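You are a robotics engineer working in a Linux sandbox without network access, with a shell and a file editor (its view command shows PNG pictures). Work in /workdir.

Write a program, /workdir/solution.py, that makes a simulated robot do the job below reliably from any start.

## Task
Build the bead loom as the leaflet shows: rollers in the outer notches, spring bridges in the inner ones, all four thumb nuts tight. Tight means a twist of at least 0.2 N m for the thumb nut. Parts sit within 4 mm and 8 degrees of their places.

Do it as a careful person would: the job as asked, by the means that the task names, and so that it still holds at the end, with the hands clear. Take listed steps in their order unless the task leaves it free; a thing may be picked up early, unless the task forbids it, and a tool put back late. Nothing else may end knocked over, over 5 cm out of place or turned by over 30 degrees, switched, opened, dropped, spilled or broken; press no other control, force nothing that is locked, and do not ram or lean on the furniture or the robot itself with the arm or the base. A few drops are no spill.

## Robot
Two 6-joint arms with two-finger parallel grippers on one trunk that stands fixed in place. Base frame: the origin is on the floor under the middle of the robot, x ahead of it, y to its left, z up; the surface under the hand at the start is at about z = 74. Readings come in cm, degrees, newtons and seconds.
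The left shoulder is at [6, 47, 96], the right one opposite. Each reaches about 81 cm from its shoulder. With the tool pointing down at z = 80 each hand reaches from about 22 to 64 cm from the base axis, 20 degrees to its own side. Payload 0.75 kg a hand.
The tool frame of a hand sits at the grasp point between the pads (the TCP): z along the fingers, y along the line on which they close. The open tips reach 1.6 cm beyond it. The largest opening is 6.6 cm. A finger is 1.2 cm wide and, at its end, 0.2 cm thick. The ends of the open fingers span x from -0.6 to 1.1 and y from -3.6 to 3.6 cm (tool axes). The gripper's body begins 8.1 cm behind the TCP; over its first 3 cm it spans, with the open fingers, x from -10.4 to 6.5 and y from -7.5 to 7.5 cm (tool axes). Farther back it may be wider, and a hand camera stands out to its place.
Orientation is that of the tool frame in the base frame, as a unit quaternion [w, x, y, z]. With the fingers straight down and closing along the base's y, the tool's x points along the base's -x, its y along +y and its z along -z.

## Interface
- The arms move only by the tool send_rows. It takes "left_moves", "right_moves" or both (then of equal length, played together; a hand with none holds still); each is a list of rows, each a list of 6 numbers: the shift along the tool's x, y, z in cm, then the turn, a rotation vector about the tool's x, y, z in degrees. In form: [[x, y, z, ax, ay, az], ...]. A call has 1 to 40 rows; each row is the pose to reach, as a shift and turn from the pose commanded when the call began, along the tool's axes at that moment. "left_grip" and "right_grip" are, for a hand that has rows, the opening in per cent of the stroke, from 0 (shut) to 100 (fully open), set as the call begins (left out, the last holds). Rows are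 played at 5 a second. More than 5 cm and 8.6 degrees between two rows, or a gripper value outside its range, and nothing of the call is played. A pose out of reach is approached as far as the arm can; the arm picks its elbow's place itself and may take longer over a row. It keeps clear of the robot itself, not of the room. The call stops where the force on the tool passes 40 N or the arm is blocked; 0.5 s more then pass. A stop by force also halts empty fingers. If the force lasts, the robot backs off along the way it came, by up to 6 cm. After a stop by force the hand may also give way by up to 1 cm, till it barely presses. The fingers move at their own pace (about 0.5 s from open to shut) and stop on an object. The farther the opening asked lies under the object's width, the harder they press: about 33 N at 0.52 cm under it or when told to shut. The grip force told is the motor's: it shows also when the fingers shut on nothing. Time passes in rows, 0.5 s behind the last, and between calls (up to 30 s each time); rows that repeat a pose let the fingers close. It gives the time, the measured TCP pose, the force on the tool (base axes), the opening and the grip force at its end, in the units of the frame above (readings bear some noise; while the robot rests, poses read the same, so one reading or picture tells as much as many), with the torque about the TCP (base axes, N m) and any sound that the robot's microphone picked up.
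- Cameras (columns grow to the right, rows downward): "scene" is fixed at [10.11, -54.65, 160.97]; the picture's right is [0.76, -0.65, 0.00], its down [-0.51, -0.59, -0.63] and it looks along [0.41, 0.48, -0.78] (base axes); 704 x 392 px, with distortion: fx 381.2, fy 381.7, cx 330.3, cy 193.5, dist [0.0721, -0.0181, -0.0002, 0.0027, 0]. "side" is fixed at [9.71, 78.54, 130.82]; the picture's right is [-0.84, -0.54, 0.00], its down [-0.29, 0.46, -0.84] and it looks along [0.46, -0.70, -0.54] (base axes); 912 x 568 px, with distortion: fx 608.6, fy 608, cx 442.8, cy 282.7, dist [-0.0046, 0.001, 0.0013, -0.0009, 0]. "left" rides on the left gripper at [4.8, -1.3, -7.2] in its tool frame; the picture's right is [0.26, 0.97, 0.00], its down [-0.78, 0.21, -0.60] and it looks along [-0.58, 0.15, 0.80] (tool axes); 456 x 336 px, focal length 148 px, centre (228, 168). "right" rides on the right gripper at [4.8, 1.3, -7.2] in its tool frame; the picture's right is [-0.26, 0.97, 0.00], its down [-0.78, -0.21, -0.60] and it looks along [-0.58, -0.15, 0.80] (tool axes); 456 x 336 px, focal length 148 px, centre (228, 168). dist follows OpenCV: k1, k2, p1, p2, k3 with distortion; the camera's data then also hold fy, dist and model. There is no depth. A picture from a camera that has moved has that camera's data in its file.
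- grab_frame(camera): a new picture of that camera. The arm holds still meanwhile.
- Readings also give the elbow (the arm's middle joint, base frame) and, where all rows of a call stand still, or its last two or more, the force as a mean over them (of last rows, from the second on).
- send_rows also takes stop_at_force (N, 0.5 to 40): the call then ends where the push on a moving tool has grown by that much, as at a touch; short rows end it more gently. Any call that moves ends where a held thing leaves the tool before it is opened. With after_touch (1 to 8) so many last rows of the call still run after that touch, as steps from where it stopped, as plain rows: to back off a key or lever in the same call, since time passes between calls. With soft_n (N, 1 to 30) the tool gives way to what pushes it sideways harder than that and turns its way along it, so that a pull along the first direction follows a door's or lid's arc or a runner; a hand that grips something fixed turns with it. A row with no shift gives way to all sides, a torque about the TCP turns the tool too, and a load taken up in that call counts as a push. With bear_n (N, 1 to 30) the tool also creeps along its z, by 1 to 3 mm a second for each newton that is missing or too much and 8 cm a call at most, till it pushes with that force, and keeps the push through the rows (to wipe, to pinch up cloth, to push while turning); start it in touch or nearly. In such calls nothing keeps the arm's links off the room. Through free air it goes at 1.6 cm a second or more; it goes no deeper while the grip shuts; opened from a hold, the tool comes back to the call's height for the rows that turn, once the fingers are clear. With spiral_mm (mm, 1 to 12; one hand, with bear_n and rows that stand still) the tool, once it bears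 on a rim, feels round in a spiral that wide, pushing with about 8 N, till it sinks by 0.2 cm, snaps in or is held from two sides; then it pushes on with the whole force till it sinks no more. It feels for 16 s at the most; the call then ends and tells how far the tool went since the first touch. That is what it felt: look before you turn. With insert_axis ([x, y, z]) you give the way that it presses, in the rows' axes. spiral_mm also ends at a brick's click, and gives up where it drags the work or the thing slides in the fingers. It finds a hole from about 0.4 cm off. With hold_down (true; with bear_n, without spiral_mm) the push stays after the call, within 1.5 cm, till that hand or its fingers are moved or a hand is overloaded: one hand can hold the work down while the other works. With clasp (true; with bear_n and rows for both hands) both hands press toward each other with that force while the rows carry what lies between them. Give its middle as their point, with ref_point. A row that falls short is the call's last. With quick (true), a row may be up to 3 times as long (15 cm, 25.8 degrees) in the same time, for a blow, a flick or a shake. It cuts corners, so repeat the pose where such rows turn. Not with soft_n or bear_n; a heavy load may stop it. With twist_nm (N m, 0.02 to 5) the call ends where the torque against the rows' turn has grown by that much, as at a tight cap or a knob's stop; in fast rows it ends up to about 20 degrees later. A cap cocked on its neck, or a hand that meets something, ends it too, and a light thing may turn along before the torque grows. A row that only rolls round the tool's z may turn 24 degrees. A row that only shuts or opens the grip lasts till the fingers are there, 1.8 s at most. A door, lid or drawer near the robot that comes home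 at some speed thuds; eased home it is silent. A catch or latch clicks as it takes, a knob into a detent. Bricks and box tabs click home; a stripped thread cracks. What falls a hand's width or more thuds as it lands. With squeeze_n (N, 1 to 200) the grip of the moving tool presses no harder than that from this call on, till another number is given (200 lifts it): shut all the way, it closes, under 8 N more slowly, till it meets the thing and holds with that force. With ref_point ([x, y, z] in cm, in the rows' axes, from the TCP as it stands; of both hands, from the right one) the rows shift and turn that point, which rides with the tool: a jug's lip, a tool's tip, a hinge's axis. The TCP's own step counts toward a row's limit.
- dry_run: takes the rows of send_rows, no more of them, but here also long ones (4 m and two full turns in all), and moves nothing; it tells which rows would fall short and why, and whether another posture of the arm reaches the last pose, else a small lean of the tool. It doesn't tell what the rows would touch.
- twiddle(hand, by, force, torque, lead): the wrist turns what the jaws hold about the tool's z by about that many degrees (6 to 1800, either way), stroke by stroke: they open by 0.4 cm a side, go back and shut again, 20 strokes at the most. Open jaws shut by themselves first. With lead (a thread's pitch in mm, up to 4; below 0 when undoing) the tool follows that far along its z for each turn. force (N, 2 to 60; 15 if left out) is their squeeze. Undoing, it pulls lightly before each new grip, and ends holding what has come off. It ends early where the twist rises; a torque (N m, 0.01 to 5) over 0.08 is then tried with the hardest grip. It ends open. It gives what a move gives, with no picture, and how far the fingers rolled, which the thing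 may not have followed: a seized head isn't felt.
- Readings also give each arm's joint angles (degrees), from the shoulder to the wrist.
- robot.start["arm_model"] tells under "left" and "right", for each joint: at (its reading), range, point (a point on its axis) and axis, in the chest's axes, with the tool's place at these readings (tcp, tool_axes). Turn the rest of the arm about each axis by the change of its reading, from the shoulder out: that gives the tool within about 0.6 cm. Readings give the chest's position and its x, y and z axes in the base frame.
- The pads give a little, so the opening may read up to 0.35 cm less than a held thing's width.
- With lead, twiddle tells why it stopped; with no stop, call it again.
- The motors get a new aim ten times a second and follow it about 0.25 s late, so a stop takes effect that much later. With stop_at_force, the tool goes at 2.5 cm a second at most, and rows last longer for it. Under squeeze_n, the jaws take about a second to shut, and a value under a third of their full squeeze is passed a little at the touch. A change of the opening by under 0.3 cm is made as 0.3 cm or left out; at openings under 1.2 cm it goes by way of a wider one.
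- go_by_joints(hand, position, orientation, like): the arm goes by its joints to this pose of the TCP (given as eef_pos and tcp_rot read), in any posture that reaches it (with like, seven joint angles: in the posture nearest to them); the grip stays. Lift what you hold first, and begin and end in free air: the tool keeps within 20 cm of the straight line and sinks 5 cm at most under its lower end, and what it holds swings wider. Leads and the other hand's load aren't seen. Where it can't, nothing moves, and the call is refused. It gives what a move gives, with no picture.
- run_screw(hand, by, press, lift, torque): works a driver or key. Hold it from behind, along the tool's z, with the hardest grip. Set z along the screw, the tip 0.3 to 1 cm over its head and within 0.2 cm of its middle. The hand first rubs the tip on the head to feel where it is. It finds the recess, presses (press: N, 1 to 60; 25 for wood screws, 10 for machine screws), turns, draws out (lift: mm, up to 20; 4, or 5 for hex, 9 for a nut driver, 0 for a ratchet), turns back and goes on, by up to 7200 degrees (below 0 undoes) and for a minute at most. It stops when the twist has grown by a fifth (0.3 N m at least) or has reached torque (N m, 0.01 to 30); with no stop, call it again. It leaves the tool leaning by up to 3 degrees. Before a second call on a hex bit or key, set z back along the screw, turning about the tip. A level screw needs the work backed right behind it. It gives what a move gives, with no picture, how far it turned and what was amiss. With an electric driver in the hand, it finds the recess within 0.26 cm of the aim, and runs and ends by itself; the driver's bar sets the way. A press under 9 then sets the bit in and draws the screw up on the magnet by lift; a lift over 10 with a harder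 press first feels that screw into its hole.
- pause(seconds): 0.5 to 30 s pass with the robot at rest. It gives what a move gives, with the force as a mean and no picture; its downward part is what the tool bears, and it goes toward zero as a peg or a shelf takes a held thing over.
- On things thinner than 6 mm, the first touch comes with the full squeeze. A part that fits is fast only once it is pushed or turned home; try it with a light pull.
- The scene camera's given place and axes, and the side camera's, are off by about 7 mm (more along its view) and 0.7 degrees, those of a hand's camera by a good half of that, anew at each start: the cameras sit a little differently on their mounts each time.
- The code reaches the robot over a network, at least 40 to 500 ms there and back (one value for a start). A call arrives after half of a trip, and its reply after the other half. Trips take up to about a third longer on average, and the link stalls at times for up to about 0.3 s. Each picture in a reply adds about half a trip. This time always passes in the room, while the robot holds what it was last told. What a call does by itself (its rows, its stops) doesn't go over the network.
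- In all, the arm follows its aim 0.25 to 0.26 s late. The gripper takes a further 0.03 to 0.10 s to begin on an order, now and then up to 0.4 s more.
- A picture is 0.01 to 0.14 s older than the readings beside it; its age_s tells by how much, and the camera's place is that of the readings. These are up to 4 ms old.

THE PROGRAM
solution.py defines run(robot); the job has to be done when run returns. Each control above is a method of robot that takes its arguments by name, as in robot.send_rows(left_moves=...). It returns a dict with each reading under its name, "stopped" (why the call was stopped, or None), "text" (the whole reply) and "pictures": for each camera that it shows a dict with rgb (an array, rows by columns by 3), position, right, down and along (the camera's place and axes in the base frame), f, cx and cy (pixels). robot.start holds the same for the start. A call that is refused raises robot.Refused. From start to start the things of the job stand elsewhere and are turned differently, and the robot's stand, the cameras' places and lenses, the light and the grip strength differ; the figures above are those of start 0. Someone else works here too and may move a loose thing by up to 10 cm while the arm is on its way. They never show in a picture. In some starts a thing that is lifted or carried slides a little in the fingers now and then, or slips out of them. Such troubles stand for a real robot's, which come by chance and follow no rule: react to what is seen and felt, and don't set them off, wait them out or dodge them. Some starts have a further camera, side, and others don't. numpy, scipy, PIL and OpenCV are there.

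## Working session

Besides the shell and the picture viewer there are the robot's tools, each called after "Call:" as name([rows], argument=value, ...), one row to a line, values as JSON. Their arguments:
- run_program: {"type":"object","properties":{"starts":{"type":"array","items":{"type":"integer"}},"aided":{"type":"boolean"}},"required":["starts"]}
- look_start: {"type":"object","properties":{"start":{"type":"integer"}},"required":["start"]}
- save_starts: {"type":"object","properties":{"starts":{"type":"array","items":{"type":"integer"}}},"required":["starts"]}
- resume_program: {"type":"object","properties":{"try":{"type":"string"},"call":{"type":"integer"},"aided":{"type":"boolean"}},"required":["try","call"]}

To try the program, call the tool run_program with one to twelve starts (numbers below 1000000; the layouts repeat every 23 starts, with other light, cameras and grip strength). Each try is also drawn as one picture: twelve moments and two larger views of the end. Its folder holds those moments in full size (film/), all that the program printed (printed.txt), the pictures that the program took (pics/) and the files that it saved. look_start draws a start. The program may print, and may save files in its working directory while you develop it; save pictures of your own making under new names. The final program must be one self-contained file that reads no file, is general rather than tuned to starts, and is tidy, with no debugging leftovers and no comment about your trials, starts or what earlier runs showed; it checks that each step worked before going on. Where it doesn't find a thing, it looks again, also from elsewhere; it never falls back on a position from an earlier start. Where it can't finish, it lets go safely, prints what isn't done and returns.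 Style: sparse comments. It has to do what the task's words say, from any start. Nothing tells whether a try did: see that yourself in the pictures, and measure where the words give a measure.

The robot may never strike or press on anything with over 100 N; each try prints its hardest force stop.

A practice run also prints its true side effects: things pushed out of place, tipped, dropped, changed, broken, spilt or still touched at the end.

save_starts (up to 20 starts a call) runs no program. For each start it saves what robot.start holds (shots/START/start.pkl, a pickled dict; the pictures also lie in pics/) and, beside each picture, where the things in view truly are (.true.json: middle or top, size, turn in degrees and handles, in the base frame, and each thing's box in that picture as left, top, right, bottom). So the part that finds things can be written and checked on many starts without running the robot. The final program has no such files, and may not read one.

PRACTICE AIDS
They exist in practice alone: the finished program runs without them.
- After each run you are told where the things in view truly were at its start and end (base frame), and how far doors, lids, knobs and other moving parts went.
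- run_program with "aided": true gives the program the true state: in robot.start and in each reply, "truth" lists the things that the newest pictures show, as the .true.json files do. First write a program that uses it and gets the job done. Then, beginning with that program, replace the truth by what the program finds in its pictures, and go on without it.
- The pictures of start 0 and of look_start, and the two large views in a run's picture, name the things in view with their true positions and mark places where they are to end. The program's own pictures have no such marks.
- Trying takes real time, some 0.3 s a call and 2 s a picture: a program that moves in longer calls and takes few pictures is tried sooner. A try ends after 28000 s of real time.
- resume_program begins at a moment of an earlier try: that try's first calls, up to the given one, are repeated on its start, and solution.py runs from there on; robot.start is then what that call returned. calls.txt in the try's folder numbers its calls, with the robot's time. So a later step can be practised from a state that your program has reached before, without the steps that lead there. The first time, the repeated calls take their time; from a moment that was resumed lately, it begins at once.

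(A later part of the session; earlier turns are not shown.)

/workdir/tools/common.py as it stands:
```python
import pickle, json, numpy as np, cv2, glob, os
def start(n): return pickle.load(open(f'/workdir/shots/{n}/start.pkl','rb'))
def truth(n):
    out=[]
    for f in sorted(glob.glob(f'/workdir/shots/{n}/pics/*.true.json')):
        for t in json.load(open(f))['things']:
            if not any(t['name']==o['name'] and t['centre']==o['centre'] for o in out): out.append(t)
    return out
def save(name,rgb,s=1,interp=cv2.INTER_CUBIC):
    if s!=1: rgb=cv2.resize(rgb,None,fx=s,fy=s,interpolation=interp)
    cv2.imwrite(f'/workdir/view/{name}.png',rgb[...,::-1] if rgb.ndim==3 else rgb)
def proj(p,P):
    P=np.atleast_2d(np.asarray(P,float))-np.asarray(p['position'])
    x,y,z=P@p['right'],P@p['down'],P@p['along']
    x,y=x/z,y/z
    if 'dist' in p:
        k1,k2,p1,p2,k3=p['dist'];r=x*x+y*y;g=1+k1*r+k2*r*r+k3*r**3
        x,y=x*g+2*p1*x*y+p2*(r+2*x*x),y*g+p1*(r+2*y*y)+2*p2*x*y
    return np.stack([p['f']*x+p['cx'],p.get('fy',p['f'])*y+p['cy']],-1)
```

```bash
cd /workdir; cat exp/dev.py; cat tools/train.py; cat build.sh; cat /tmp/label.log
```

```text
# ======== development logging
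import pickle, sys, time, traceback
np.set_printoptions(precision=2,suppress=True,linewidth=250)
LOG=[];DEV={'n':0,'truth':[],'tr':[],'tw':[]};OUT=open('dev.txt','w')
NAMES={'loom base':'base','loom cheek':'cheek','warp roller':'roller','spring bridge':'bridge','clamp bar':'bar','thumb nut':'nut'}
CAP=2900
class Cap(Exception): pass
def say(*a): print('[%d %.0fs]'%(DEV['n'],DEV['job'].link.state['clock']),*a,file=OUT,flush=True)
def snap(job,view):
    if job.scene is None: return None
    return [(b.kind,b.pose(view).copy(),'held' if isinstance(b.on,Chain) else 'seat' if b.on else '') for b in job.scene.bodies()]
def true_seat(job,part):
    T=DEV['truth'];b=[t for t in T if t['name']=='loom base'];c=[t for t in T if NAMES.get(t['name'])==part.kind]
    if not b or not c: return None
    B=pose([*b[0]['centre'][:2],TABLE],rot(Z*b[0]['yaw']));B=B@pose(R=rot(Z*(180*(B[:3,0]@job.scene.base.T[:3,0]<0))));want=apply(inv(job.scene.base.T),part.centre())
    t=min(c,key=lambda t:np.linalg.norm(apply(inv(B),t['centre'])-want));return apply(inv(B),t['centre'])-want,(t['yaw']-b[0]['yaw']+45)%90-45,t['tilt']
def _wrap(cls,name):
    def deco(f):
        old=getattr(cls,name);setattr(cls,name,lambda s,*a,**k:f(old,s,*a,**k))
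    return deco
@_wrap(Link,'call')
def _(old,s,control,**k):
    if s.state['clock']>CAP: raise Cap
    r=old(s,control,**k);DEV['n']+=1;DEV['last']=r
    if control=='grab_frame': DEV['truth']=r.get('truth') or []
    extra=' / '.join(l for l in r['text'].split('\n') if not l.startswith(('left','right','chest','clock')))
    if control!='grab_frame' and (r['stopped'] or control!='send_rows' or 'bear_n' in k or 'sound' in extra): say('  >',control,{a:b for a,b in k.items() if 'moves' not in a and 'axis' not in a},'|',extra)
    return r
@_wrap(Worker,'__init__')
def _(old,s,robot): DEV['job']=s;old(s,robot)
@_wrap(Worker,'picture')
def _(old,s,arm):
    v=old(s,arm);r=DEV['last'];p=dict(r['pictures'][arm.name]);data=cv2.imencode('.png',p['rgb'])[1].tobytes();fn='pics%d.bin'%(len(LOG)//110)
    with open(fn,'ab') as f: p['rgb']=(fn,f.tell(),len(data));f.write(data)
    v.entry=dict(n=DEV['n'],cam=arm.name,pic=p,truth=pickle.dumps(r.get('truth')),state={k:x for k,x in s.link.state.items() if k not in('pictures','truth','text')});LOG.append(v.entry);return v
def keep(job,v): v.entry.update(tool=v.tool.copy(),mount=v.arm.mount,slack=v.arm.slack.copy(),bodies=snap(job,v))
@_wrap(Worker,'survey')
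def _(old,s,*a):
    old(s,*a)
    for v in s.scene.views:
        if 'tool' not in v.entry: keep(s,v);v.entry['survey']=1
    say('survey',len(s.scene.parts),'base',s.base_state(),'stretch %.1f'%s.base_stretch(s.base_state()),'front',s.scene.front,[t['centre'][:2]+[t['yaw']] for t in DEV['truth'] if 'base' in t['name']],*[a.slack[:6].round(1) for a in s.arms])
@_wrap(Worker,'look')
def _(old,s,arm,*a,**k):
    v=old(s,arm,*a,**k);keep(s,v);DEV['view']=v;return v
@_wrap(Scene,'update')
def _(old,s,v):
    T=s.base.T;ok=old(s,v);f,l=v.support(s.base,s.bodies())
    if not ok or gap(T,s.base.T)[0]>.5 or f<.5*l-10: say('   base',ok,np.round(gap(T,s.base.T),2),'support',round(f),round(l))
    if not ok: keep(DEV['job'],v)
    return ok
@_wrap(Worker,'inspect')
def _(old,s,arm,part,*a):
    T=part.T;DEV.pop('view',0)
    try: return old(s,arm,part,*a)
    finally:
        if 'view' in DEV: keep(s,DEV['view']);say('inspect',part.kind,part.centre(),'up',part.T[2,:3],'moved',np.round(gap(T,part.T),2),'fix',arm.fix)
_refit=refit_held
def refit_held(part,view,trust):
    T=part.T;_refit(part,view,trust);f=view.support(part,[]);a,b=view.fill(part,[])
    if part.T is not T or f[0]<.5*f[1]: say('  held',offset(T,part.T,part.shape.middle),'support',np.round(f,0),'fill %.2f'%(a/(b+1e-6)),'open',view.opening)
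@_wrap(Worker,'take')
def _(old,s,arm,part,g):
    say('take',arm.name,part.kind,'tilt %.0f'%tilt(part.T@g.T),'cost',g.cost,'w',g.width,'q',arm.joints(part.T@g.T).round());old(s,arm,part,g)
@_wrap(Worker,'set_down')
def _(old,s,arm,T): say('set_down',T[:3,3],T[2,:3],'tilt %.0f'%tilt(T@inv(arm.held.T)));old(s,arm,T)
@_wrap(Job,'misfit')
def _(old,s,part,local):
    e=old(s,part,local);arm=part.on
    if isinstance(arm,Chain) and DEV.get('mf')!=DEV['n']: DEV['mf']=DEV['n'];say('    misfit',e,'F',arm.read('wrist_force'))
    return e
@_wrap(Job,'check_seat')
def _(old,s,seat,v,*a):
    part=seat.part;t=true_seat(s,part);old(s,seat,v,*a)
    if a and part in s.scene.parts: say('ADOPTED',seat.kind,seat.T[:2,3],t)
    if not a and (len(v)==1 or not seat.part): say('SEATED' if seat.part else 'UNSEATED',seat.kind,seat.T[:2,3],'truth',t)
@_wrap(Job,'seen_pose')
def _(old,s,part,views):
    T,sh=old(s,part,views);o=offset(part.T,T,part.shape.middle)
    if len(views)==1 or .05<sh<.5 or o[2]>.25 and sh>.1: say('   seen',part.kind,o,'%.2f'%sh,np.round(views[0].support(part,s.scene.bodies())) if views else '')
    return T,sh
@_wrap(Job,'free_hands')
def _(old,s):
    e=sys.exc_info()[1]
    if e: say('TROUBLE',e if isinstance(e,Trouble) else traceback.format_exc());DEV['tr'].append(str(e)[:40])
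    old(s)
@_wrap(Arm,'twist')
def _(old,s): t=old(s);DEV['tw'].append(round(float(t),2));return t
@_wrap(Job,'tighten')
def _(old,s,seat):
    DEV['tw']=[];b=s.base_state()
    try: old(s,seat)
    finally: say('NUT',seat.T[:2,3],seat.tight,DEV['tw'],'base moved',s.base_state()-b,'truth',true_seat(s,seat.part))
@_wrap(Worker,'hand_over')
def _(old,s,arm,place):
    o=s.other(arm);say('HANDOVER',place.T[:3,3],'q',arm.joints(place.T@inv(arm.held.T)).round(),o.joints(place.T@place.grasp.T).round(),'gap %.1f'%hand_gap(inv(arm.held.T),arm.grasp.opening,place.grasp.T,place.grasp.opening));old(s,arm,place)
@_wrap(Worker,'close_on')
def _(old,s,arm,part,g):
    try: old(s,arm,part,g)
    finally:
        if abs(arm.read('opening')-g.width+.1)>.12: say('  closed at',arm.read('opening'),'for',g.width)
CHECK={}
def checkpoint(J):
    S=J.scene;B=S.bodies()
    CHECK[DEV['n']]=dict(bodies=[(b.kind,b.T,b.on is S.base) for b in B],seats=[(B.index(s.part) if s.part in B else None,s.tight) for s in J.seats],front=S.front,corner=S.corner,leaflet=S.leaflet.T,
        field=zlib.compress(np.clip(S.field*4,-120,120).round().astype(np.int8).tobytes()),shape=S.field.shape,arms=[{k:getattr(a,k) for k in('slack','mount','sag','fix','command','lead','lost')} for a in J.arms])
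    CHECK[DEV['n']]=pickle.dumps((CHECK[DEV['n']],{k:v for k,v in J.link.state.items() if k in('arm_model','chest position')}));say('checkpoint')
for _n in('fit_part','tighten','move_base'):
    if hasattr(Job,_n):
        @_wrap(Job,_n)
        def _(old,s,*a):
            if not any(x.held for x in s.arms): checkpoint(s)
            return old(s,*a)
def restore(J):
    c,_=pickle.loads(base64.b85decode(RESUME[1]));DEV['n']=RESUME[0];S=J.scene=Scene.__new__(Scene);B=[Body(k,T) for k,T,_ in c['bodies']];S.base,S.mats,S.parts,S.views=B[0],B[1:3],B[3:],[]
    for b,(_,_,on) in zip(B,c['bodies']): b.on=S.base if on else None
    for s,(i,t) in zip(J.seats,c['seats']): s.part,s.tight=i and B[i],t
    S.leaflet=Body('leaflet',c['leaflet']);S.front,S.corner,S.field=c['front'],c['corner'],np.frombuffer(zlib.decompress(c['field']),np.int8).reshape(c['shape'])/4
    for a,d in zip(J.arms,c['arms']): vars(a).update(d)
@_wrap(Job,'__init__')
def _(old,s,robot):
    if 'RESUME' in globals():
        for k,v in pickle.loads(base64.b85decode(RESUME[1]))[1].items(): robot.start.setdefault(k,v)
    old(s,robot)
    if 'RESUME' in globals():
        restore(s);s.review=lambda:vars(s).pop('review')
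_run=run
def run(robot):
    try: _run(robot)
    except Cap: print('CAP')
    except Exception: traceback.print_exc(file=OUT);print(traceback.format_exc()[-300:])
# python3 train.py steps lr out [init]
from lib import *
from scipy.linalg.blas import sgemm
from concurrent.futures import ThreadPoolExecutor
cv2.setNumThreads(1);f32=np.float32;NC=len(CLASSES)
ALLOW=np.zeros((NC,256),f32);ALLOW[:,255]=1;ALLOW[[0,1,2,3,10],254]=1
for c in range(NC): ALLOW[c,c]=ALLOW[c,20+c]=ALLOW[10,20+c]=1
LAYERS=[(3,12,24),(3,24,24),(1,96,32),(3,32,32),(1,128,56),(3,56,56),(1,224,64),(3,64,64),(3,64,64),(3,64,64),(1,64,56),(3,56,56),(1,56,32),(3,32,32),(1,32,24),(3,24,24),(1,24,4*NC)]
def widen(P,rng):
    Q=init(rng)
    for i in range(0,len(P),2):
        K=P[i];k,_,m,n=K.shape;M=Q[i].shape[2];g=4 if i//2 in(2,4,6) else 1
        N=Q[i].reshape(k,k,g,M//g,-1);N[...,:n]=0;N[:,:,:,:m//g,:n]=K.reshape(k,k,g,m//g,n);N[...,n:]*=.6;Q[i+1][:n]=P[i+1]
    return Q
def init(rng):
    P=[]
    for i,(k,m,n) in enumerate(LAYERS):
        g=.4 if (k==3 and m==n) else .5 if i>=10 else 1
        P+=[(rng.normal(0,g*np.sqrt(2/(k*k*m)),(k,k,m,n))).astype(f32),np.zeros(n,f32)]
    return P
def fold(x): N,h,w,c=x.shape;return x.reshape(N,h//2,2,w//2,2,c).swapaxes(2,3).reshape(N,h//2,w//2,4*c)
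def unfold(x): N,h,w,c=x.shape;return x.reshape(N,h,w,2,2,c//4).swapaxes(2,3).reshape(N,2*h,2*w,c//4)
def padded(x,d):
    N,h,w,c=x.shape;p=np.zeros((N,h+2*d,w+2*d,c),f32);p[:,d:-d,d:-d]=x;return p
def corr(p,K,d):
    N,H,W,c=p.shape;n=K.shape[-1];F=p.reshape(-1,c);o=d*W+d;M=len(F)-2*o;out=np.empty((len(F),n),f32);B=2048;tmp=np.empty((B,n),f32)
    offs=[i*d*W+j*d for i in range(3) for j in range(3)];K=K.reshape(9,c,n)
    for s in range(0,M,B):
        e=min(M,s+B);acc=out[o+s:o+e];np.matmul(F[s:e],K[0],out=acc);t=tmp[:e-s]
        for k in range(1,9): np.matmul(F[s+offs[k]:e+offs[k]],K[k],out=t);acc+=t
    return out.reshape(N,H,W,n)[:,d:-d,d:-d]
class Net:
    def __init__(s,P): s.P=P
    def conv(s,x,relu,d=1):
        i=s.i;s.i+=2;K,b=s.P[i],s.P[i+1]
        if len(K)==1: p=x;y=(x.reshape(-1,x.shape[-1])@K[0,0]).reshape(*x.shape[:3],-1);y+=b
        else: p=padded(x,d);y=corr(p,K,d)+b
        if relu: np.maximum(y,0,out=y)
        def back(g,need=True):
            if relu: g=g*(y>0)
            G=g.reshape(-1,g.shape[-1]);s.G[i+1]=np.ones(len(G),f32)@G
            if len(K)==1: s.G[i]=(p.reshape(len(G),-1).T@G)[None,None];return (G@K[0,0].T).reshape(p.shape)
            q=padded(g,d);W=p.shape[2];F=p.reshape(-1,p.shape[-1]);Q=q.reshape(len(F),-1);o=d*W+d;M=len(F)-2*o;acc=np.zeros(K.shape,f32)
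            for a in range(0,M,1024):
                e=min(M,a+1024)
                for u in range(3):
                    for v in range(3): k=u*d*W+v*d;acc[u,v]+=F[a+k:e+k].T@Q[o+a:o+e]
            s.G[i]=acc
            if need: return corr(q,np.ascontiguousarray(K[::-1,::-1].swapaxes(2,3)),d)
        return y,back
    def run(s,x,lab=None,wt=None):
        s.i=0;s.G=[None]*len(s.P);sk=[];T=[]
        for l in range(3):
            a,b1=s.conv(fold(x),1);r,b2=s.conv(a,1);x=a+r;sk.append(x);T.append((b1,b2))
        x,bd=s.conv(fold(x),1);mid=[]
        for d in(1,2,4): r,b=s.conv(x,1,d);x=x+r;mid.append(b)
        U=[]
        for k in sk[::-1]:
            y,b1=s.conv(x,0);x=k+np.array([cv2.resize(m,k.shape[2:0:-1]) for m in y]);r,b2=s.conv(x,1);x=x+r;U.append((b1,b2))
        y,bo=s.conv(x,0);N,h,w,_=y.shape;z=np.ascontiguousarray(y.reshape(-1,NC).T);z-=z.max(0);np.exp(z,out=z);z/=z.sum(0)
        if lab is None: return unfold(z.T.reshape(N,h,w,-1))
        L=fold(lab[...,None]).ravel();Wt=fold(wt[...,None]).ravel()*(L<255);q=(z+f32(1e-20))*ALLOW.take(L,1);p=q.sum(0);Wt=(Wt/len(L)).astype(f32)
        loss=-(Wt*np.log(p)).sum();q/=p;z-=q;z*=Wt;g=bo(np.ascontiguousarray(z.T).reshape(y.shape));gs=[]
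        for b1,b2 in U[::-1]:
            g=g+b2(g);gs.append(g);k=np.array([.25,.75,.75,.25],f32)
            g=b1(np.array([cv2.sepFilter2D(m,-1,k,k,anchor=(1,1),borderType=cv2.BORDER_REPLICATE)[::2,::2] for m in g]))
        for b in mid[::-1]: g=g+b(g)
        g=unfold(bd(g))
        for l in(2,1,0):
            g=g+gs[l];g=g+T[l][1](g);g=T[l][0](g,l>0) if l==0 else unfold(T[l][0](g))
        return loss,s.G
def prep(rgb):
    x=np.log(rgb+f32(12));g=x.mean(-1,keepdims=True);return (1.5*(g-4.6)+4*(x-g)).astype(f32)
def pack(P,levels=40):
    out=b''
    for K,b in zip(P[::2],P[1::2]):
        sc=np.maximum(np.abs(K).max((0,1,2))/127,K.std((0,1,2))/(levels/5)).astype(np.float16);sc=np.maximum(sc,np.float16(1e-4));out+=sc.tobytes()+b.astype(np.float16).tobytes()+np.clip(np.round(K/sc.astype(f32)),-127,127).astype(np.int8).tobytes()
    c=zlib.compressobj(9,strategy=zlib.Z_HUFFMAN_ONLY);return base64.b85encode(c.compress(out)+c.flush()).decode()
CW,CH=224,160
def sample_one(rng,D):
    R,L=D[rng.choice(len(D),p=PW)];i=rng.integers(len(R));rgb,lab=np.array(R[i]),np.array(L[i])
    if rng.random()<PASTE:
        for _ in range(rng.integers(1,6)):
            j=int(np.clip(i+rng.integers(-8,9),0,len(R)-1));c=rng.integers(5,10);n,cc,st,cen=cv2.connectedComponentsWithStats((L[j]==c).astype(np.uint8))
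            if n<2: continue
            k=1+st[1:,4].argmax();tg=np.argwhere(lab[:240:4,::4]==rng.choice([4,1,1]))*4 if rng.random()<.8 else []
            y,x=tg[rng.integers(len(tg))] if len(tg) else (rng.uniform(20,220),rng.uniform(100,356))
            M=cv2.getRotationMatrix2D(tuple(cen[k]),rng.uniform(0,360),rng.uniform(.8,1.6));M[:,2]+=np.array([x,y])-cen[k]
            m=cv2.warpAffine((cc==k).astype(f32),M,(456,336))*(lab<10);rgb=(rgb*(1-m[...,None])+m[...,None]*cv2.warpAffine(np.array(R[j]),M,(456,336))).astype(np.uint8);lab[m>.5]=c
    r=rng.random();pts=np.argwhere(lab[::3,::3]==rng.integers(5,10))*3 if r<.6 else []
    c=pts[rng.integers(len(pts))][::-1]+rng.uniform(-1,1,2)*[80,55] if len(pts) else np.array([rng.uniform(90,366),rng.uniform(60,270) if r>.85 else rng.uniform(60,160)])
    c=np.clip(c,[90,60],[366,276]);plain=rng.random()<.4
    if plain: M=np.array([[1.,0,0],[0,1,0]]);c=np.clip(c,[CW/2,CH/2],[456-CW/2,336-CH/2]).round()
    else: M=cv2.getRotationMatrix2D(tuple(map(float,c)),rng.normal(0,12) if rng.random()<.7 else rng.uniform(0,360),np.exp(rng.uniform(-.25,.35)))
    M[:,2]+=np.array([CW/2,CH/2])-c
    im=cv2.warpAffine(rgb,M,(CW,CH),flags=cv2.INTER_CUBIC,borderMode=cv2.BORDER_REPLICATE).astype(f32);lb=cv2.warpAffine(lab,M,(CW,CH),flags=cv2.INTER_NEAREST,borderValue=255)
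    if rng.random()<.5: im,lb=im[:,::-1],lb[:,::-1]
    if rng.random()<.4: im=cv2.GaussianBlur(im,(0,0),rng.uniform(.4,1.1))
    g=im.mean(2,keepdims=True);im=np.maximum(g+(im-g)*f32(np.exp(rng.normal(0,.13))),0)
    t=rng.normal(0,.05);im=255*(im/255)**f32(np.exp(rng.normal(0,.1)))*(np.exp(rng.normal(0,.2)+rng.normal(0,.025,3)+[t,0,-t])).astype(f32)
    if rng.random()<.3: im=im*np.exp(cv2.resize(rng.normal(0,.15,(4,5)).astype(f32),(CW,CH),interpolation=cv2.INTER_CUBIC))[...,None]
    if rng.random()<.5: im=im+rng.standard_normal(im.shape,f32)*f32(rng.uniform(0,5))
    lb=np.ascontiguousarray(lb);part=((lb>=5)&(lb<=9)).astype(np.uint8);k=np.ones((5,5));edge=(cv2.dilate(lb,k)!=cv2.erode(lb,k))&(cv2.dilate(lb,k)<11)
    return prep(np.clip(im,0,255)),lb,(1+3*cv2.dilate(part,np.ones((9,9)))+2*edge).astype(f32)
def load_data(files):
    D=[]
    for f in files:
        c=f[:-4]
        if not os.path.exists(c+'_r.npy') or os.path.getmtime(c+'_r.npy')<os.path.getmtime(f): d=np.load(f);np.save(c+'_r.npy',d['rgb']);np.save(c+'_l.npy',d['lab'])
        D.append((np.load(c+'_r.npy',mmap_mode='r'),np.load(c+'_l.npy',mmap_mode='r')))
    return D
def iou(P,D,n=20):
    C=np.zeros((NC,NC))
    for R,L in D:
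        for i in range(0,len(R),max(1,len(R)//n)):
            p=Net(P).run(prep(np.pad(R[i],[(0,0),(0,8),(0,0)],'edge'))[None])[0,:,:456].argmax(-1);m=L[i]<NC;C+=np.bincount(L[i][m].astype(int)*NC+p[m],minlength=NC*NC).reshape(NC,NC)
    return np.diag(C)/(C.sum(0)+C.sum(1)-np.diag(C)+1)
if __name__=='__main__':
    steps,lr,out=int(sys.argv[1]),float(sys.argv[2]),sys.argv[3];rng=np.random.default_rng();P=widen(pickle.load(open(sys.argv[4],'rb')),rng) if len(sys.argv)>4 else init(rng)
    fs=sorted(glob.glob('/workdir/data/*.npz'));val=[f for f in fs if any(v in f for v in os.environ.get('VAL','006_start20').split(','))];D=load_data([f for f in fs if f not in val]);V=load_data(val)
    PW=np.array([len(r) for r,_ in D],float)**.5;PW/=PW.sum();PASTE=float(os.environ.get('PASTE',.3));NT=int(os.environ.get('NT',2))
    m=[np.zeros_like(p) for p in P];v=[np.zeros_like(p) for p in P];rngs=rng.spawn(NT);pool=ThreadPoolExecutor(NT);t0=time.time();run=0
    def work(r):
        S=[sample_one(r,D) for _ in range(6//NT)];return Net(P).run(*[np.array(a) for a in zip(*S)])
    for t in range(1,steps+1):
        res=list(pool.map(work,rngs));G=[sum(g)/NT for g in zip(*[r[1] for r in res])];run+=sum(r[0] for r in res)/NT
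        nrm=np.sqrt(sum((g*g).sum() for g in G));avg=nrm if t==1 else .98*avg+.02*min(nrm,3*avg);k=f32(min(1,1.5*avg/nrm));a=lr*min(1,t/150)*min(1,(1-t/steps)/.6+.01)
        for p,g,mm,vv in zip(P,G,m,v):
            g=g*k;mm+=.1*(g-mm);vv+=.01*(g*g-vv);p-=f32(a)*(mm/f32(1-.9**t)/(np.sqrt(vv/f32(1-.99**t))+1e-8)+(.03*p if p.ndim>1 else 0))
        if t%1000==0 or t==steps or t==20:
            print(t,'%.0fs loss %.3f'%(time.time()-t0,run/(t%1000 or 1000)),iou(P,V) if V else '',flush=True);run=0;pickle.dump(P,open(out,'wb'))
    open(out+'.txt','w').write(pack(P))
#!/bin/bash
# build.sh [extra files]: solution.py = src + weights + extras
cd /workdir
{ cat src/[a-y]_*.py; printf '\n\n# the segmenter'"'"'s weights\nWEIGHTS = """\n'; fold -w 120 ${NET:-nets/net.txt}; printf '\n"""\n'; for f in "$@"; do cat $f; done; } > solution.py
python3 -c "compile(open('solution.py').read(),'s','exec')" && wc -c solution.py
../runs/016_start54 222 69 [(' cheek', 66, 40, 77, 0.83)]
../runs/016_start46 265 205 []
../runs/016_start55 263 210 [('roller', 53, 35, 76, 0.71), ('bridge', 38, 8, 81, 0.68)]
../runs/016_start56 264 140 []
../runs/016_start57 441 202 [('roller', 29, 51, 75, 0.64), ('mp bar', 32, 3, 82, 0.72), ('mb nut', 23, 4, 84, 0.7)]
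../runs/016_start58 289 182 [('mp bar', 49, -19, 75, 0.93), ('bridge', 44, -33, 76, 0.84), ('mb nut', 44, 16, 75, 0.77), ('mb nut', 39, -19, 75, 0.83), ('mp bar', 34, 9, 81, 0.86)]
```

```bash
cd /workdir; for i in $(seq 1 56); do pgrep -f label2.py >/dev/null || break; sleep 10; done; cat /tmp/label.log
```

```text
../runs/016_start54 222 69 [(' cheek', 66, 40, 77, 0.83)]
../runs/016_start46 265 205 []
../runs/016_start55 263 210 [('roller', 53, 35, 76, 0.71), ('bridge', 38, 8, 81, 0.68)]
../runs/016_start56 264 140 []
../runs/016_start57 441 202 [('roller', 29, 51, 75, 0.64), ('mp bar', 32, 3, 82, 0.72), ('mb nut', 23, 4, 84, 0.7)]
../runs/016_start58 289 182 [('mp bar', 49, -19, 75, 0.93), ('bridge', 44, -33, 76, 0.84), ('mb nut', 44, 16, 75, 0.77), ('mb nut', 39, -19, 75, 0.83), ('mp bar', 34, 9, 81, 0.86)]
../runs/016_start60 202 77 [('mb nut', 35, 24, 75, 0.82), ('mb nut', 53, 48, 75, 0.8), ('mp bar', 51, -9, 75, 0.84)]
../runs/013_start15 159 106 [('bridge', 44, -31, 75, 0.42), ('bridge', 44, 30, 76, 0.75), ('mp bar', 46, 22, 75, 0.8), ('bridge', 36, 46, 76, 0.59)]
../runs/016_start59 361 220 [('mp bar', 54, -25, 75, 0.79), ('mb nut', 36, 6, 82, 0.7), ('mb nut', 36, 6, 82, 0.65), ('mb nut', 36, 7, 82, 0.61)]
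../runs/013_start21 162 122 [('bridge', 36, -12, 82, 0.74), ('bridge', 34, 42, 76, 0.8)]
../runs/013_start5 120 94 [('mb nut', 37, -19, 75, 0.78)]
../runs/014_start1 67 67 [('mb nut', 38, 14, 82, 0.77)]
../runs/015_start12 182 100 [('mp bar', 49, -19, 75, 0.87)]
```

```bash
cd /workdir/tools; cat showlab.py; ls ../data/*.npz | wc -l; du -sh ../data; ls ../data/*.npz | xargs -n1 basename | tr '\n' ' '; ls -la ../nets
```

```text
from lib import *
rng=np.random.default_rng(int(sys.argv[1]));ims=[]
for f in sys.argv[2:]:
    d=np.load(f);R,L=d['rgb'],d['lab']
    for i in rng.choice(len(R),3,replace=False): ims.append(show_label(R[i],L[i]))
save('a',mosaic(ims,4))
51
1.4G	../data
005_start2.npz 005_start4.npz 005_start6.npz 006_start0.npz 006_start11.npz 006_start12.npz 006_start13.npz 006_start18.npz 006_start20.npz 006_start22.npz 006_start3.npz 006_start7.npz 006_start8.npz 012_start4.npz 013_start15_0.npz 013_start15_1.npz 013_start21_0.npz 013_start21_1.npz 013_start5_0.npz 013_start5_1.npz 014_start1_0.npz 015_start12_0.npz 015_start12_1.npz 016_start46_0.npz 016_start46_1.npz 016_start46_2.npz 016_start49_0.npz 016_start49_1.npz 016_start53_0.npz 016_start53_1.npz 016_start54_0.npz 016_start55_0.npz 016_start55_1.npz 016_start55_2.npz 016_start56_0.npz 016_start56_1.npz 016_start57_0.npz 016_start57_1.npz 016_start57_2.npz 016_start58_0.npz 016_start58_1.npz 016_start58_2.npz 016_start59_0.npz 016_start59_1.npz 016_start59_2.npz 016_start60_0.npz 016_start66_0.npz 016_start66_1.npz 016_start68_0.npz 016_start68_1.npz 016_start68_2.npz total 1292
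drwxr-xr-x  2 agent agent   4096 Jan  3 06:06 .
drwxr-xr-x 14 agent agent   4096 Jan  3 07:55 ..
-rw-r--r--  1 agent agent 494470 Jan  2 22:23 n1.pkl
-rw-r--r--  1 agent agent 103030 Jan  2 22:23 n1.pkl.txt
-rw-r--r--  1 agent agent   1018 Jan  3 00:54 n2.log
-rw-r--r--  1 agent agent 494470 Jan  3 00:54 n2.pkl
-rw-r--r--  1 agent agent 102954 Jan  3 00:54 n2.pkl.txt
-rw-r--r--  1 agent agent 102954 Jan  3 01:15 net.txt
```

```bash
cd /workdir/tools; python3 showlab.py 3 ../data/016_start57_1.npz ../data/016_start59_2.npz ../data/016_start58_1.npz ../data/013_start15_1.npz; cat ../nets/n2.log | tail -5; head -20 lib.py | cut -c1-200
```

```text
8000 1009s loss 0.484 [0.84 0.96 0.95 0.91 0.91 0.87 0.65 0.79 0.75 0.83 0.94]
9000 1118s loss 0.467 [0.86 0.97 0.94 0.9  0.94 0.88 0.67 0.8  0.78 0.86 0.95]
10000 1225s loss 0.435 [0.86 0.96 0.95 0.91 0.92 0.86 0.64 0.8  0.82 0.86 0.94]
11000 1331s loss 0.415 [0.87 0.97 0.95 0.91 0.94 0.86 0.71 0.8  0.8  0.86 0.95]
12000 1437s loss 0.401 [0.86 0.97 0.95 0.91 0.95 0.85 0.72 0.8  0.83 0.86 0.94]
import os; os.environ.setdefault('OPENBLAS_NUM_THREADS','1')
import sys,time
from common import *
for f in sorted(glob.glob('/workdir/src/[a-g]_*.py')): exec(compile(open(f).read(),f,'exec'))
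np.set_printoptions(precision=2,suppress=True,linewidth=200)
View.prob=property(lambda v:v.levels.astype('f')/255)
from scipy.spatial import ConvexHull
SHAPES['leaflet']=Shape([block((0, 0.2), 21.0, (0, 29.8))], step=1.0)
KIND={'loom base':'base','loom cheek':'cheek','warp roller':'roller','spring bridge':'bridge','clamp bar':'bar','thumb nut':'nut'}
def finger_pieces(o):
    out=[]
    def sec(z,a,b,s,t=None):
        L=1.6-z;t=min(.16+.42*L,2.3) if t is None else t
        return [[x,s*(o/2+y),z] for x in(a,b) for y in(.096*L,t)]
    for s in SIGNS:
        for pc in[[(1.6,-.146,.828),(-.3,-.817,1.216)],[(-.3,-.817,.22),(-5.2,-2.55,-1.55),(-5.7,-2.4,-1.7)],[(-.3,.22,1.216),(-4.,1.03,1.97)],[(-4.,1.03,1.97),(-4.3,1.07,2.15),(-5.0,1.9,3.1),(-5.7,1.
            out.append(np.array(sum([sec(z,a,b,s) for z,a,b in pc],[])))
    return out
UV=np.stack(np.meshgrid(np.arange(456.),np.arange(336.)),-1)
def finger_depth(M,o,f=148.1):
```

View /workdir/view/a.png

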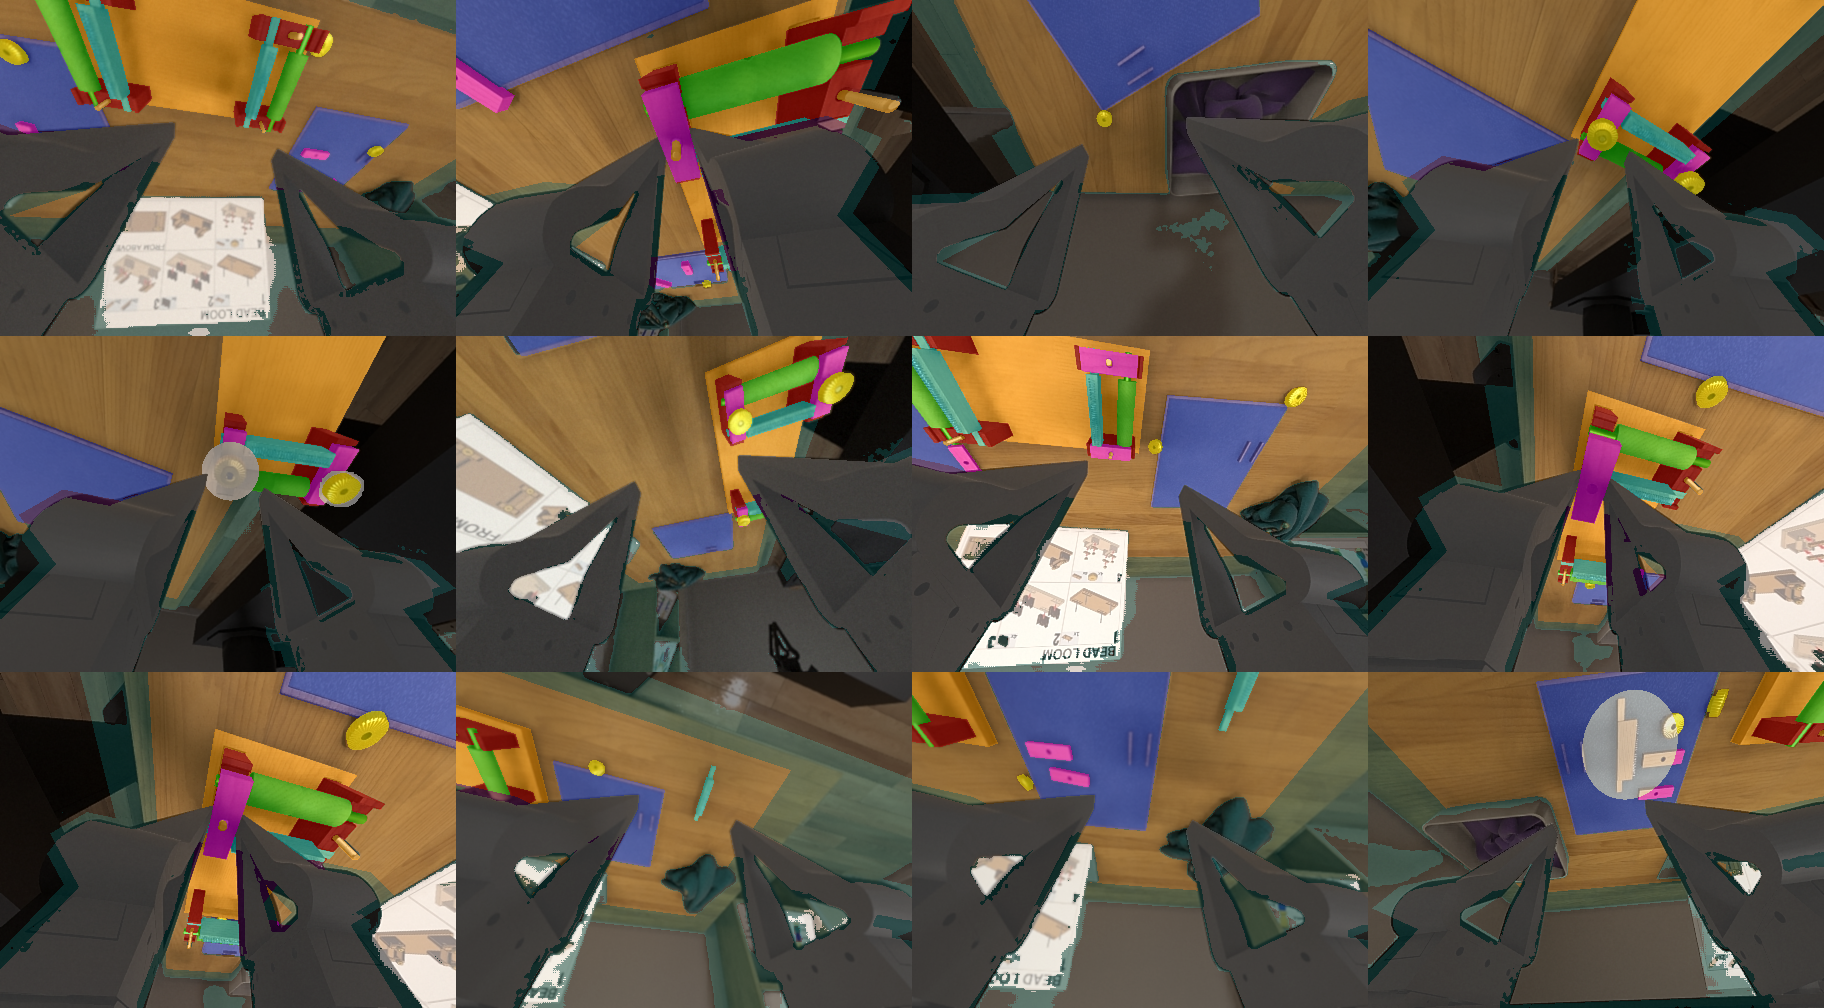

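```bash
cd /workdir/tools; cp -r ../src ../src_ctx7; VAL=006_start20,016_start53_1 nohup python3 train.py 42000 1.2e-3 ../nets/n3.pkl ../nets/n2.pkl > ../nets/n3.log 2>&1 &
sleep 330; cat /workdir/nets/n3.log; free -m
```

```text
20 5s loss 0.580 [0.91 0.96 0.95 0.95 0.89 0.85 0.7  0.65 0.78 0.87 0.95]
1000 216s loss 0.687 [0.87 0.92 0.94 0.89 0.74 0.77 0.69 0.55 0.66 0.84 0.94]
               total        used        free      shared  buff/cache   available
Mem:            3984         547        1313          13        2375        3437
Swap:              0           0           0
```

```bash
cd /workdir; grep -h "NUT" runs/016_start*/dev.txt | cut -c1-260; echo; grep -n "TROUBLE\|UNSEATED\|HANDOVER" runs/016_start68/dev.txt | cut -c1-200; cat tools/off.py; cat tools/sv4.py
```

```text
[641 1355s] NUT [-10.   -4.8] True [0.05, 0.04, 0.02, 0.0, 0.06, 0.04, 0.21, 0.14, 0.14, 0.11, 0.05, 0.12, 0.23, 0.31] base moved [-0.61 -0.4  -2.92] truth (array([-0.07,  9.68,  0.63]), -27.0, 0)
[653 1379s] NUT [-10.    4.8] False [0.01] base moved [ 0.01 -0.02  0.07] truth (array([-0.04, -0.09, -0.01]), 6.0, 0)
[776 1636s] NUT [-10.    4.8] False [0.07, 0.08, 0.02, 0.03, 0.06, 0.07, 0.01, 0.01, 0.04, 0.02, 0.04, 0.03, 0.06, 0.03, 0.09, 0.05, 0.04, 0.02, 0.04, 0.09, 0.05, 0.05, 0.06, 0.05, 0.07, 0.01, 0.04, 0.03, 0.02, 0.05, 0.01, 0.06, 0.03] base moved [-0.18  1.02  
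[869 1844s] NUT [-10.    4.8] True [0.09, -0.01, -0.02, 0.12, 0.16, 0.21, 0.2, 0.27, 0.36] base moved [-0.06 -0.38 -0.08] truth (array([0.04, 0.03, 0.03]), -34.0, 0)
[1004 2170s] NUT [10.  -4.8] True [0.05, 0.02, 0.04, 0.06, 0.05, 0.07, 0.22, 0.18, 0.14, 0.08, 0.13, 0.18, 0.25, 0.31, 0.26, 0.23, 0.18, 0.12, 0.04, 0.13, 0.26, 0.35] base moved [ 0.3   0.35 -0.98] truth (array([-0.02, -0.05,  0.03]), 37.0, 0)
[1067 2305s] NUT [10.   4.8] True [0.06, -0.0, 0.07, 0.05, 0.01, 0.05, 0.17, 0.34, 0.34, 0.35, 0.36, 0.32, 0.29, 0.09] base moved [-0.07  0.9  -3.85] truth (array([-0.01, -0.02,  0.03]), -45.0, 0)
[588 965s] NUT [-10.   -4.8] False [0.03, 0.07, 0.01, 0.01, 0.07, 0.05] base moved [-0.17  1.18 -6.87] truth (array([ 0.01, -0.1 ,  0.04]), 20.0, 0)
[706 1145s] NUT [-10.   -4.8] True [0.18, 0.09, 0.1, 0.12, 0.2, 0.27, 0.33, 0.34, 0.34, 0.25, 0.25, 0.17, 0.16, 0.17, 0.2, 0.33, 0.39, 0.28, 0.18, 0.27, 0.15, 0.12, 0.17, 0.2, 0.35, 0.26, 0.3, 0.28, 0.2, 0.18, 0.14, 0.15, 0.26] base moved [ 0.2   0.51 -0.99] t
[848 1391s] NUT [-10.    4.8] True [0.03, 0.04, 0.1, 0.06, 0.06, 0.04, 0.3, 0.33, 0.3, 0.27, 0.24, 0.18, 0.15, 0.13] base moved [ 0.04  0.35 -0.16] truth (array([0.03, 0.02, 0.03]), 8.0, 0)
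[951 1552s] NUT [10.  -4.8] True [0.08, 0.08, 0.04, 0.0, 0.12, 0.06, 0.17, 0.21, 0.2, 0.23, 0.34, 0.31, 0.31, 0.29, 0.14, 0.07, 0.19, 0.32, 0.31, 0.44] base moved [-1.12 -0.3  -4.51] truth (array([-20.05,   0.06,   0.03]), 32.0, 0)
[1038 1697s] NUT [10.   4.8] True [0.06, 0.01, 0.05, 0.05, 0.05, 0.02, 0.26, 0.27, 0.26, 0.21, 0.08, 0.13, 0.26, 0.35] base moved [-1.32 -0.9  -5.78] truth (array([ 0.02, -0.02,  0.03]), -4.0, 0)
[629 1076s] NUT [-10.   -4.8] True [0.05, 0.06, 0.02, 0.03, -0.0, 0.02, 0.06, 0.06, 0.11, 0.2, 0.28, 0.31, 0.34, 0.28] base moved [-1.47 -0.55 -6.45] truth (array([0.03, 9.69, 0.63]), 15.0, 0)
[642 1095s] NUT [-10.    4.8] False [0.02] base moved [ 0.17 -0.09  0.28] truth (array([-0.01, -0.17, -0.01]), -40.0, 0)
[757 1290s] NUT [-10.    4.8] False [0.02, 0.04, 0.01, 0.02, -0.01, 0.05, 0.04, 0.03, 0.07, 0.08, 0.01, 0.03, 0.05, 0.08, 0.02, 0.04, 0.07, -0.03, 0.02, 0.03, -0.01, -0.01, 0.05, 0.03, 0.03, -0.0, 0.01, 0.01, -0.01, 0.01, -0.01, 0.0] base moved [0.6  1.08 1.49
[871 1484s] NUT [-10.    4.8] False [0.01, 0.04, 0.02, 0.0, 0.02, 0.02, -0.01, 0.06, 0.04, 0.04, 0.02, 0.02, 0.11, 0.03, -0.01, 0.03, 0.05, 0.06, 0.1, 0.09, 0.11, 0.09, 0.06, 0.08, 0.01, -0.02, 0.06, 0.05, 0.11, -0.02, 0.06, -0.02] base moved [0.41 0.75 0.59] 
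[1009 1729s] NUT [-10.    4.8] True [0.03, 0.1, 0.06, -0.03, 0.25, 0.18, 0.13, 0.16, 0.03, 0.16, 0.2, 0.27, 0.21, 0.16, 0.18, 0.1, 0.08, 0.13, 0.18, 0.28, 0.23, 0.18, 0.14, 0.15, 0.06, 0.1, 0.22, 0.26, 0.21, 0.22, 0.18, 0.14, 0.11, 0.08, 0.06, 0.21] base moved
[1098 1873s] NUT [10.  -4.8] True [0.06, 0.01, 0.05, 0.01, 0.06, 0.12, 0.18, 0.2, 0.23, 0.26, 0.3, 0.28, 0.27, 0.12, 0.11, 0.04, 0.12, 0.19, 0.25, 0.23, 0.23, 0.16, 0.13, 0.06, 0.08, 0.18, 0.21, 0.27, 0.36] base moved [-0.63 -0.17 -0.77] truth (array([-0.02,  
[1126 1906s] NUT [10.   4.8] True [0.24, 0.17, 0.14, 0.11, 0.15, 0.19, 0.31, 0.38] base moved [ 0.21  0.04 -0.78] truth (array([ 0.02, -9.35,  0.63]), 8.0, 3)
[764 1306s] NUT [-10.   -4.8] True [0.03, 0.04, 0.02, 0.05, 0.03, 0.07, 0.06, 0.08, 0.08, 0.13, 0.18, 0.29, 0.25, 0.22, 0.16, 0.09, 0.06, 0.07, 0.16, 0.24, 0.23, 0.25, 0.15, 0.1, 0.07, 0.02, 0.11, 0.13, 0.19, 0.27, 0.16, 0.12, 0.12, 0.07, 0.07, 0.13, 0.29, 0.2
[779 1329s] NUT [-10.    4.8] False [0.04] base moved [  0.17   0.16 -10.23] truth (array([-0.15, -9.31, -0.41]), -4.0, 4)
[895 1551s] NUT [-10.    4.8] False [0.07] base moved [-0.02 -0.05 -0.05] truth (array([-0.04, -9.57, -0.42]), -3.0, 0)
[985 1717s] NUT [-10.    4.8] False [-0.05, 0.03, 0.02, 0.04, 0.14] base moved [-0.55  0.11 -0.69] truth (array([ 0.13, -9.4 ,  0.43]), -3.0, 3)
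[1141 1990s] NUT [-10.    4.8] True [0.08, 0.05, 0.1, 0.21, 0.27, 0.22, 0.22, 0.21, 0.08, 0.02, 0.08, 0.23, 0.26, 0.29, 0.29, 0.31, 0.08, 0.07, -0.02, 0.09, 0.23, 0.32, 0.36, 0.34] base moved [-0.05 -0.11 -0.38] truth (array([-0.1 , -9.5 ,  0.03]), -3.0, 0)
[600 1047s] NUT [-10.   -4.8] False [0.07] base moved [-0.27 -0.07  0.91] truth (array([-0.02,  0.02, -0.01]), -23.0, 0)
[701 1233s] NUT [-10.   -4.8] True [0.07, -0.02, 0.01, -0.01, -0.0, 0.2, 0.28, 0.32] base moved [-0.92 -0.51 -4.39] truth (array([-0.02,  0.01,  0.03]), 44.0, 0)
[805 1447s] NUT [-10.    4.8] False [0.07, 0.04, 0.03] base moved [-0.13 -0.14 -0.57] truth (array([-0.03, -9.56, -0.33]), 44.0, 0)
[944 1725s] NUT [-10.    4.8] False [0.03, 0.05, 0.06] base moved [-0.35 -0.23 -1.07] truth (array([-0.02, -9.62, -0.06]), -42.0, 0)
[1013 1843s] NUT [-10.    4.8] True [0.38] base moved [-0.09 -0.13 -0.51] truth (array([-0.02, -9.63,  0.03]), -42.0, 0)
[1092 2019s] NUT [10.  -4.8] False [0.02, 0.07, -0.02, 0.01, 0.05, 0.01] base moved [ 1.15  0.44 -3.71] truth (array([ 0.04,  0.11, -0.06]), -34.0, 180)
[1165 2143s] NUT [10.  -4.8] True [0.18, 0.13, 0.1, 0.15, 0.18, 0.21, 0.26, 0.38] base moved [-0.03  0.14  0.01] truth (array([-0.01, -0.01,  0.03]), 41.0, 180)
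[1230 2257s] NUT [10.   4.8] True [0.05, 0.07, 0.07, 0.05, 0.01, 0.03, 0.08, 0.14, 0.22, 0.31, 0.42] base moved [-0.04  1.8  -3.43] truth (array([-0.02, -0.07,  0.03]), 15.0, 0)

31:[168 341s] HANDOVER [42. -6. 91.] q [-52. -47.  68. -32.  27.  69.] [ 37. -66.  99.  63.  28.  70.] gap 0.5
58:[231 441s] TROUBLE the cheek does not go into its seat
78:[318 613s] HANDOVER [36. -6. 91.] q [-56. -39.  41. -14.  68.  36.] [ 34. -65. 104.  76.  44.  65.] gap 0.6
114:[405 754s] TROUBLE no loose bridge is in sight
132:[485 902s] TROUBLE the bridge is no longer where it was
135:[529 986s] TROUBLE no loose bridge is in sight
138:[571 1077s] UNSEATED bridge [8.1 0. ] truth (array([0.06, 0.04, 0.54]), 1.0, 8)
141:[573 1101s] TROUBLE the bridge does not look as it should
146:[619 1193s] TROUBLE the bridge does not look as it should
150:[663 1267s] TROUBLE no loose bridge is in sight
155:[708 1377s] TROUBLE the bridge is no longer where it was
158:[752 1449s] UNSEATED bridge [8.1 0. ] truth (array([0.06, 0.04, 0.54]), 1.0, 8)
161:[754 1464s] TROUBLE the bridge does not look as it should
"""offline job from a run's log"""
import os; os.environ.setdefault('OPENBLAS_NUM_THREADS','1')
from lib import *
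exec(compile(''.join(open(f).read() for f in sorted(glob.glob('/workdir/src/[h-y]_*.py'))),'h-y','exec'))
WEIGHTS=open(os.environ.get('NET','/workdir/nets/net.txt')).read()
class Pic(dict):
    def __getitem__(s,k):
        x=dict.__getitem__(s,k)
        if k!='rgb': return x
        with open(s.d+'/'+x[0],'rb') as f: f.seek(x[1]);return cv2.imdecode(np.frombuffer(f.read(x[2]),np.uint8),1)
def load(d):
    log=pickle.load(open(d+'/log.pkl','rb'))
    for e in log:
        if isinstance(e.get('truth'),bytes): e['truth']=pickle.loads(e['truth'])
        if isinstance(e['pic']['rgb'],tuple): e['pic']=Pic(e['pic']);e['pic'].d=d
        elif isinstance(e['pic']['rgb'],bytes): e['pic']['rgb']=cv2.imdecode(np.frombuffer(e['pic']['rgb'],np.uint8),1)
    return log
class Fake:
    def __init__(s,st): s.start=st
def job_of(log,i=0):
    return Job(Fake(log[i]['state']))
def view_of(J,e,fitted=True):
    arm=J.arms[e['cam']=='right'];J.link.state=dict(e['state'])
    if 'mount' in e: arm.mount,arm.slack=e['mount'],e['slack']
    v=View(e['pic'],arm,arm.reading(),arm.read('opening'),J.segment(e['pic']['rgb']));v.e=e
    if fitted and 'tool' in e: v.tool=e['tool']
    return v
def bodies_of(e): return [Body(k,T) for k,T,_ in e['bodies']]
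def scene_of(J,es):
    """the logged scene of these survey entries"""
    S=Scene.__new__(Scene);S.views=[view_of(J,e) for e in es];B=bodies_of(es[-1]);S.base,S.mats,S.parts=B[0],B[1:3],B[3:]
    for b,(k,T,st) in zip(B,es[-1]['bodies']):
        if st=='seat':
            b.on,b.T=S.base,inv(S.base.T)@T;min([s for s in J.seats if s.kind==k],key=lambda s:gap(s.T,b.T)[0]).part=b
    S.map_clutter();J.scene=S;return S
"""sv4.py run n1,n2.. [scale] : overlay of logged bodies"""
from off import *
log=load('../runs/'+sys.argv[1]);J=job_of(log);ims=[];s=int(sys.argv[3]) if len(sys.argv)>3 else 2
crop=[int(a) for a in sys.argv[4].split(',')] if len(sys.argv)>4 else [0,0,456,336]
for n in map(int,sys.argv[2].split(',')):
    e=min(log,key=lambda e:abs(e['n']-n));v=view_of(J,e);cut=lambda im:im[crop[1]*s:crop[3]*s,crop[0]*s:crop[2]*s]
    mode=os.environ.get('M','o')
    if 'r' in mode: ims.append(cut(overlay(v,[],s,.7)))
    if 'o' in mode: ims.append(cut(overlay(v,bodies_of(e) if e.get('bodies') else [],s,.7)))
    if 'n' in mode: ims.append(cut(cv2.resize(show_label(e['pic']['rgb'],v.prob.argmax(0)),None,fx=s,fy=s,interpolation=0)))
save('a',mosaic(ims,int(os.environ.get('C',2))))
```

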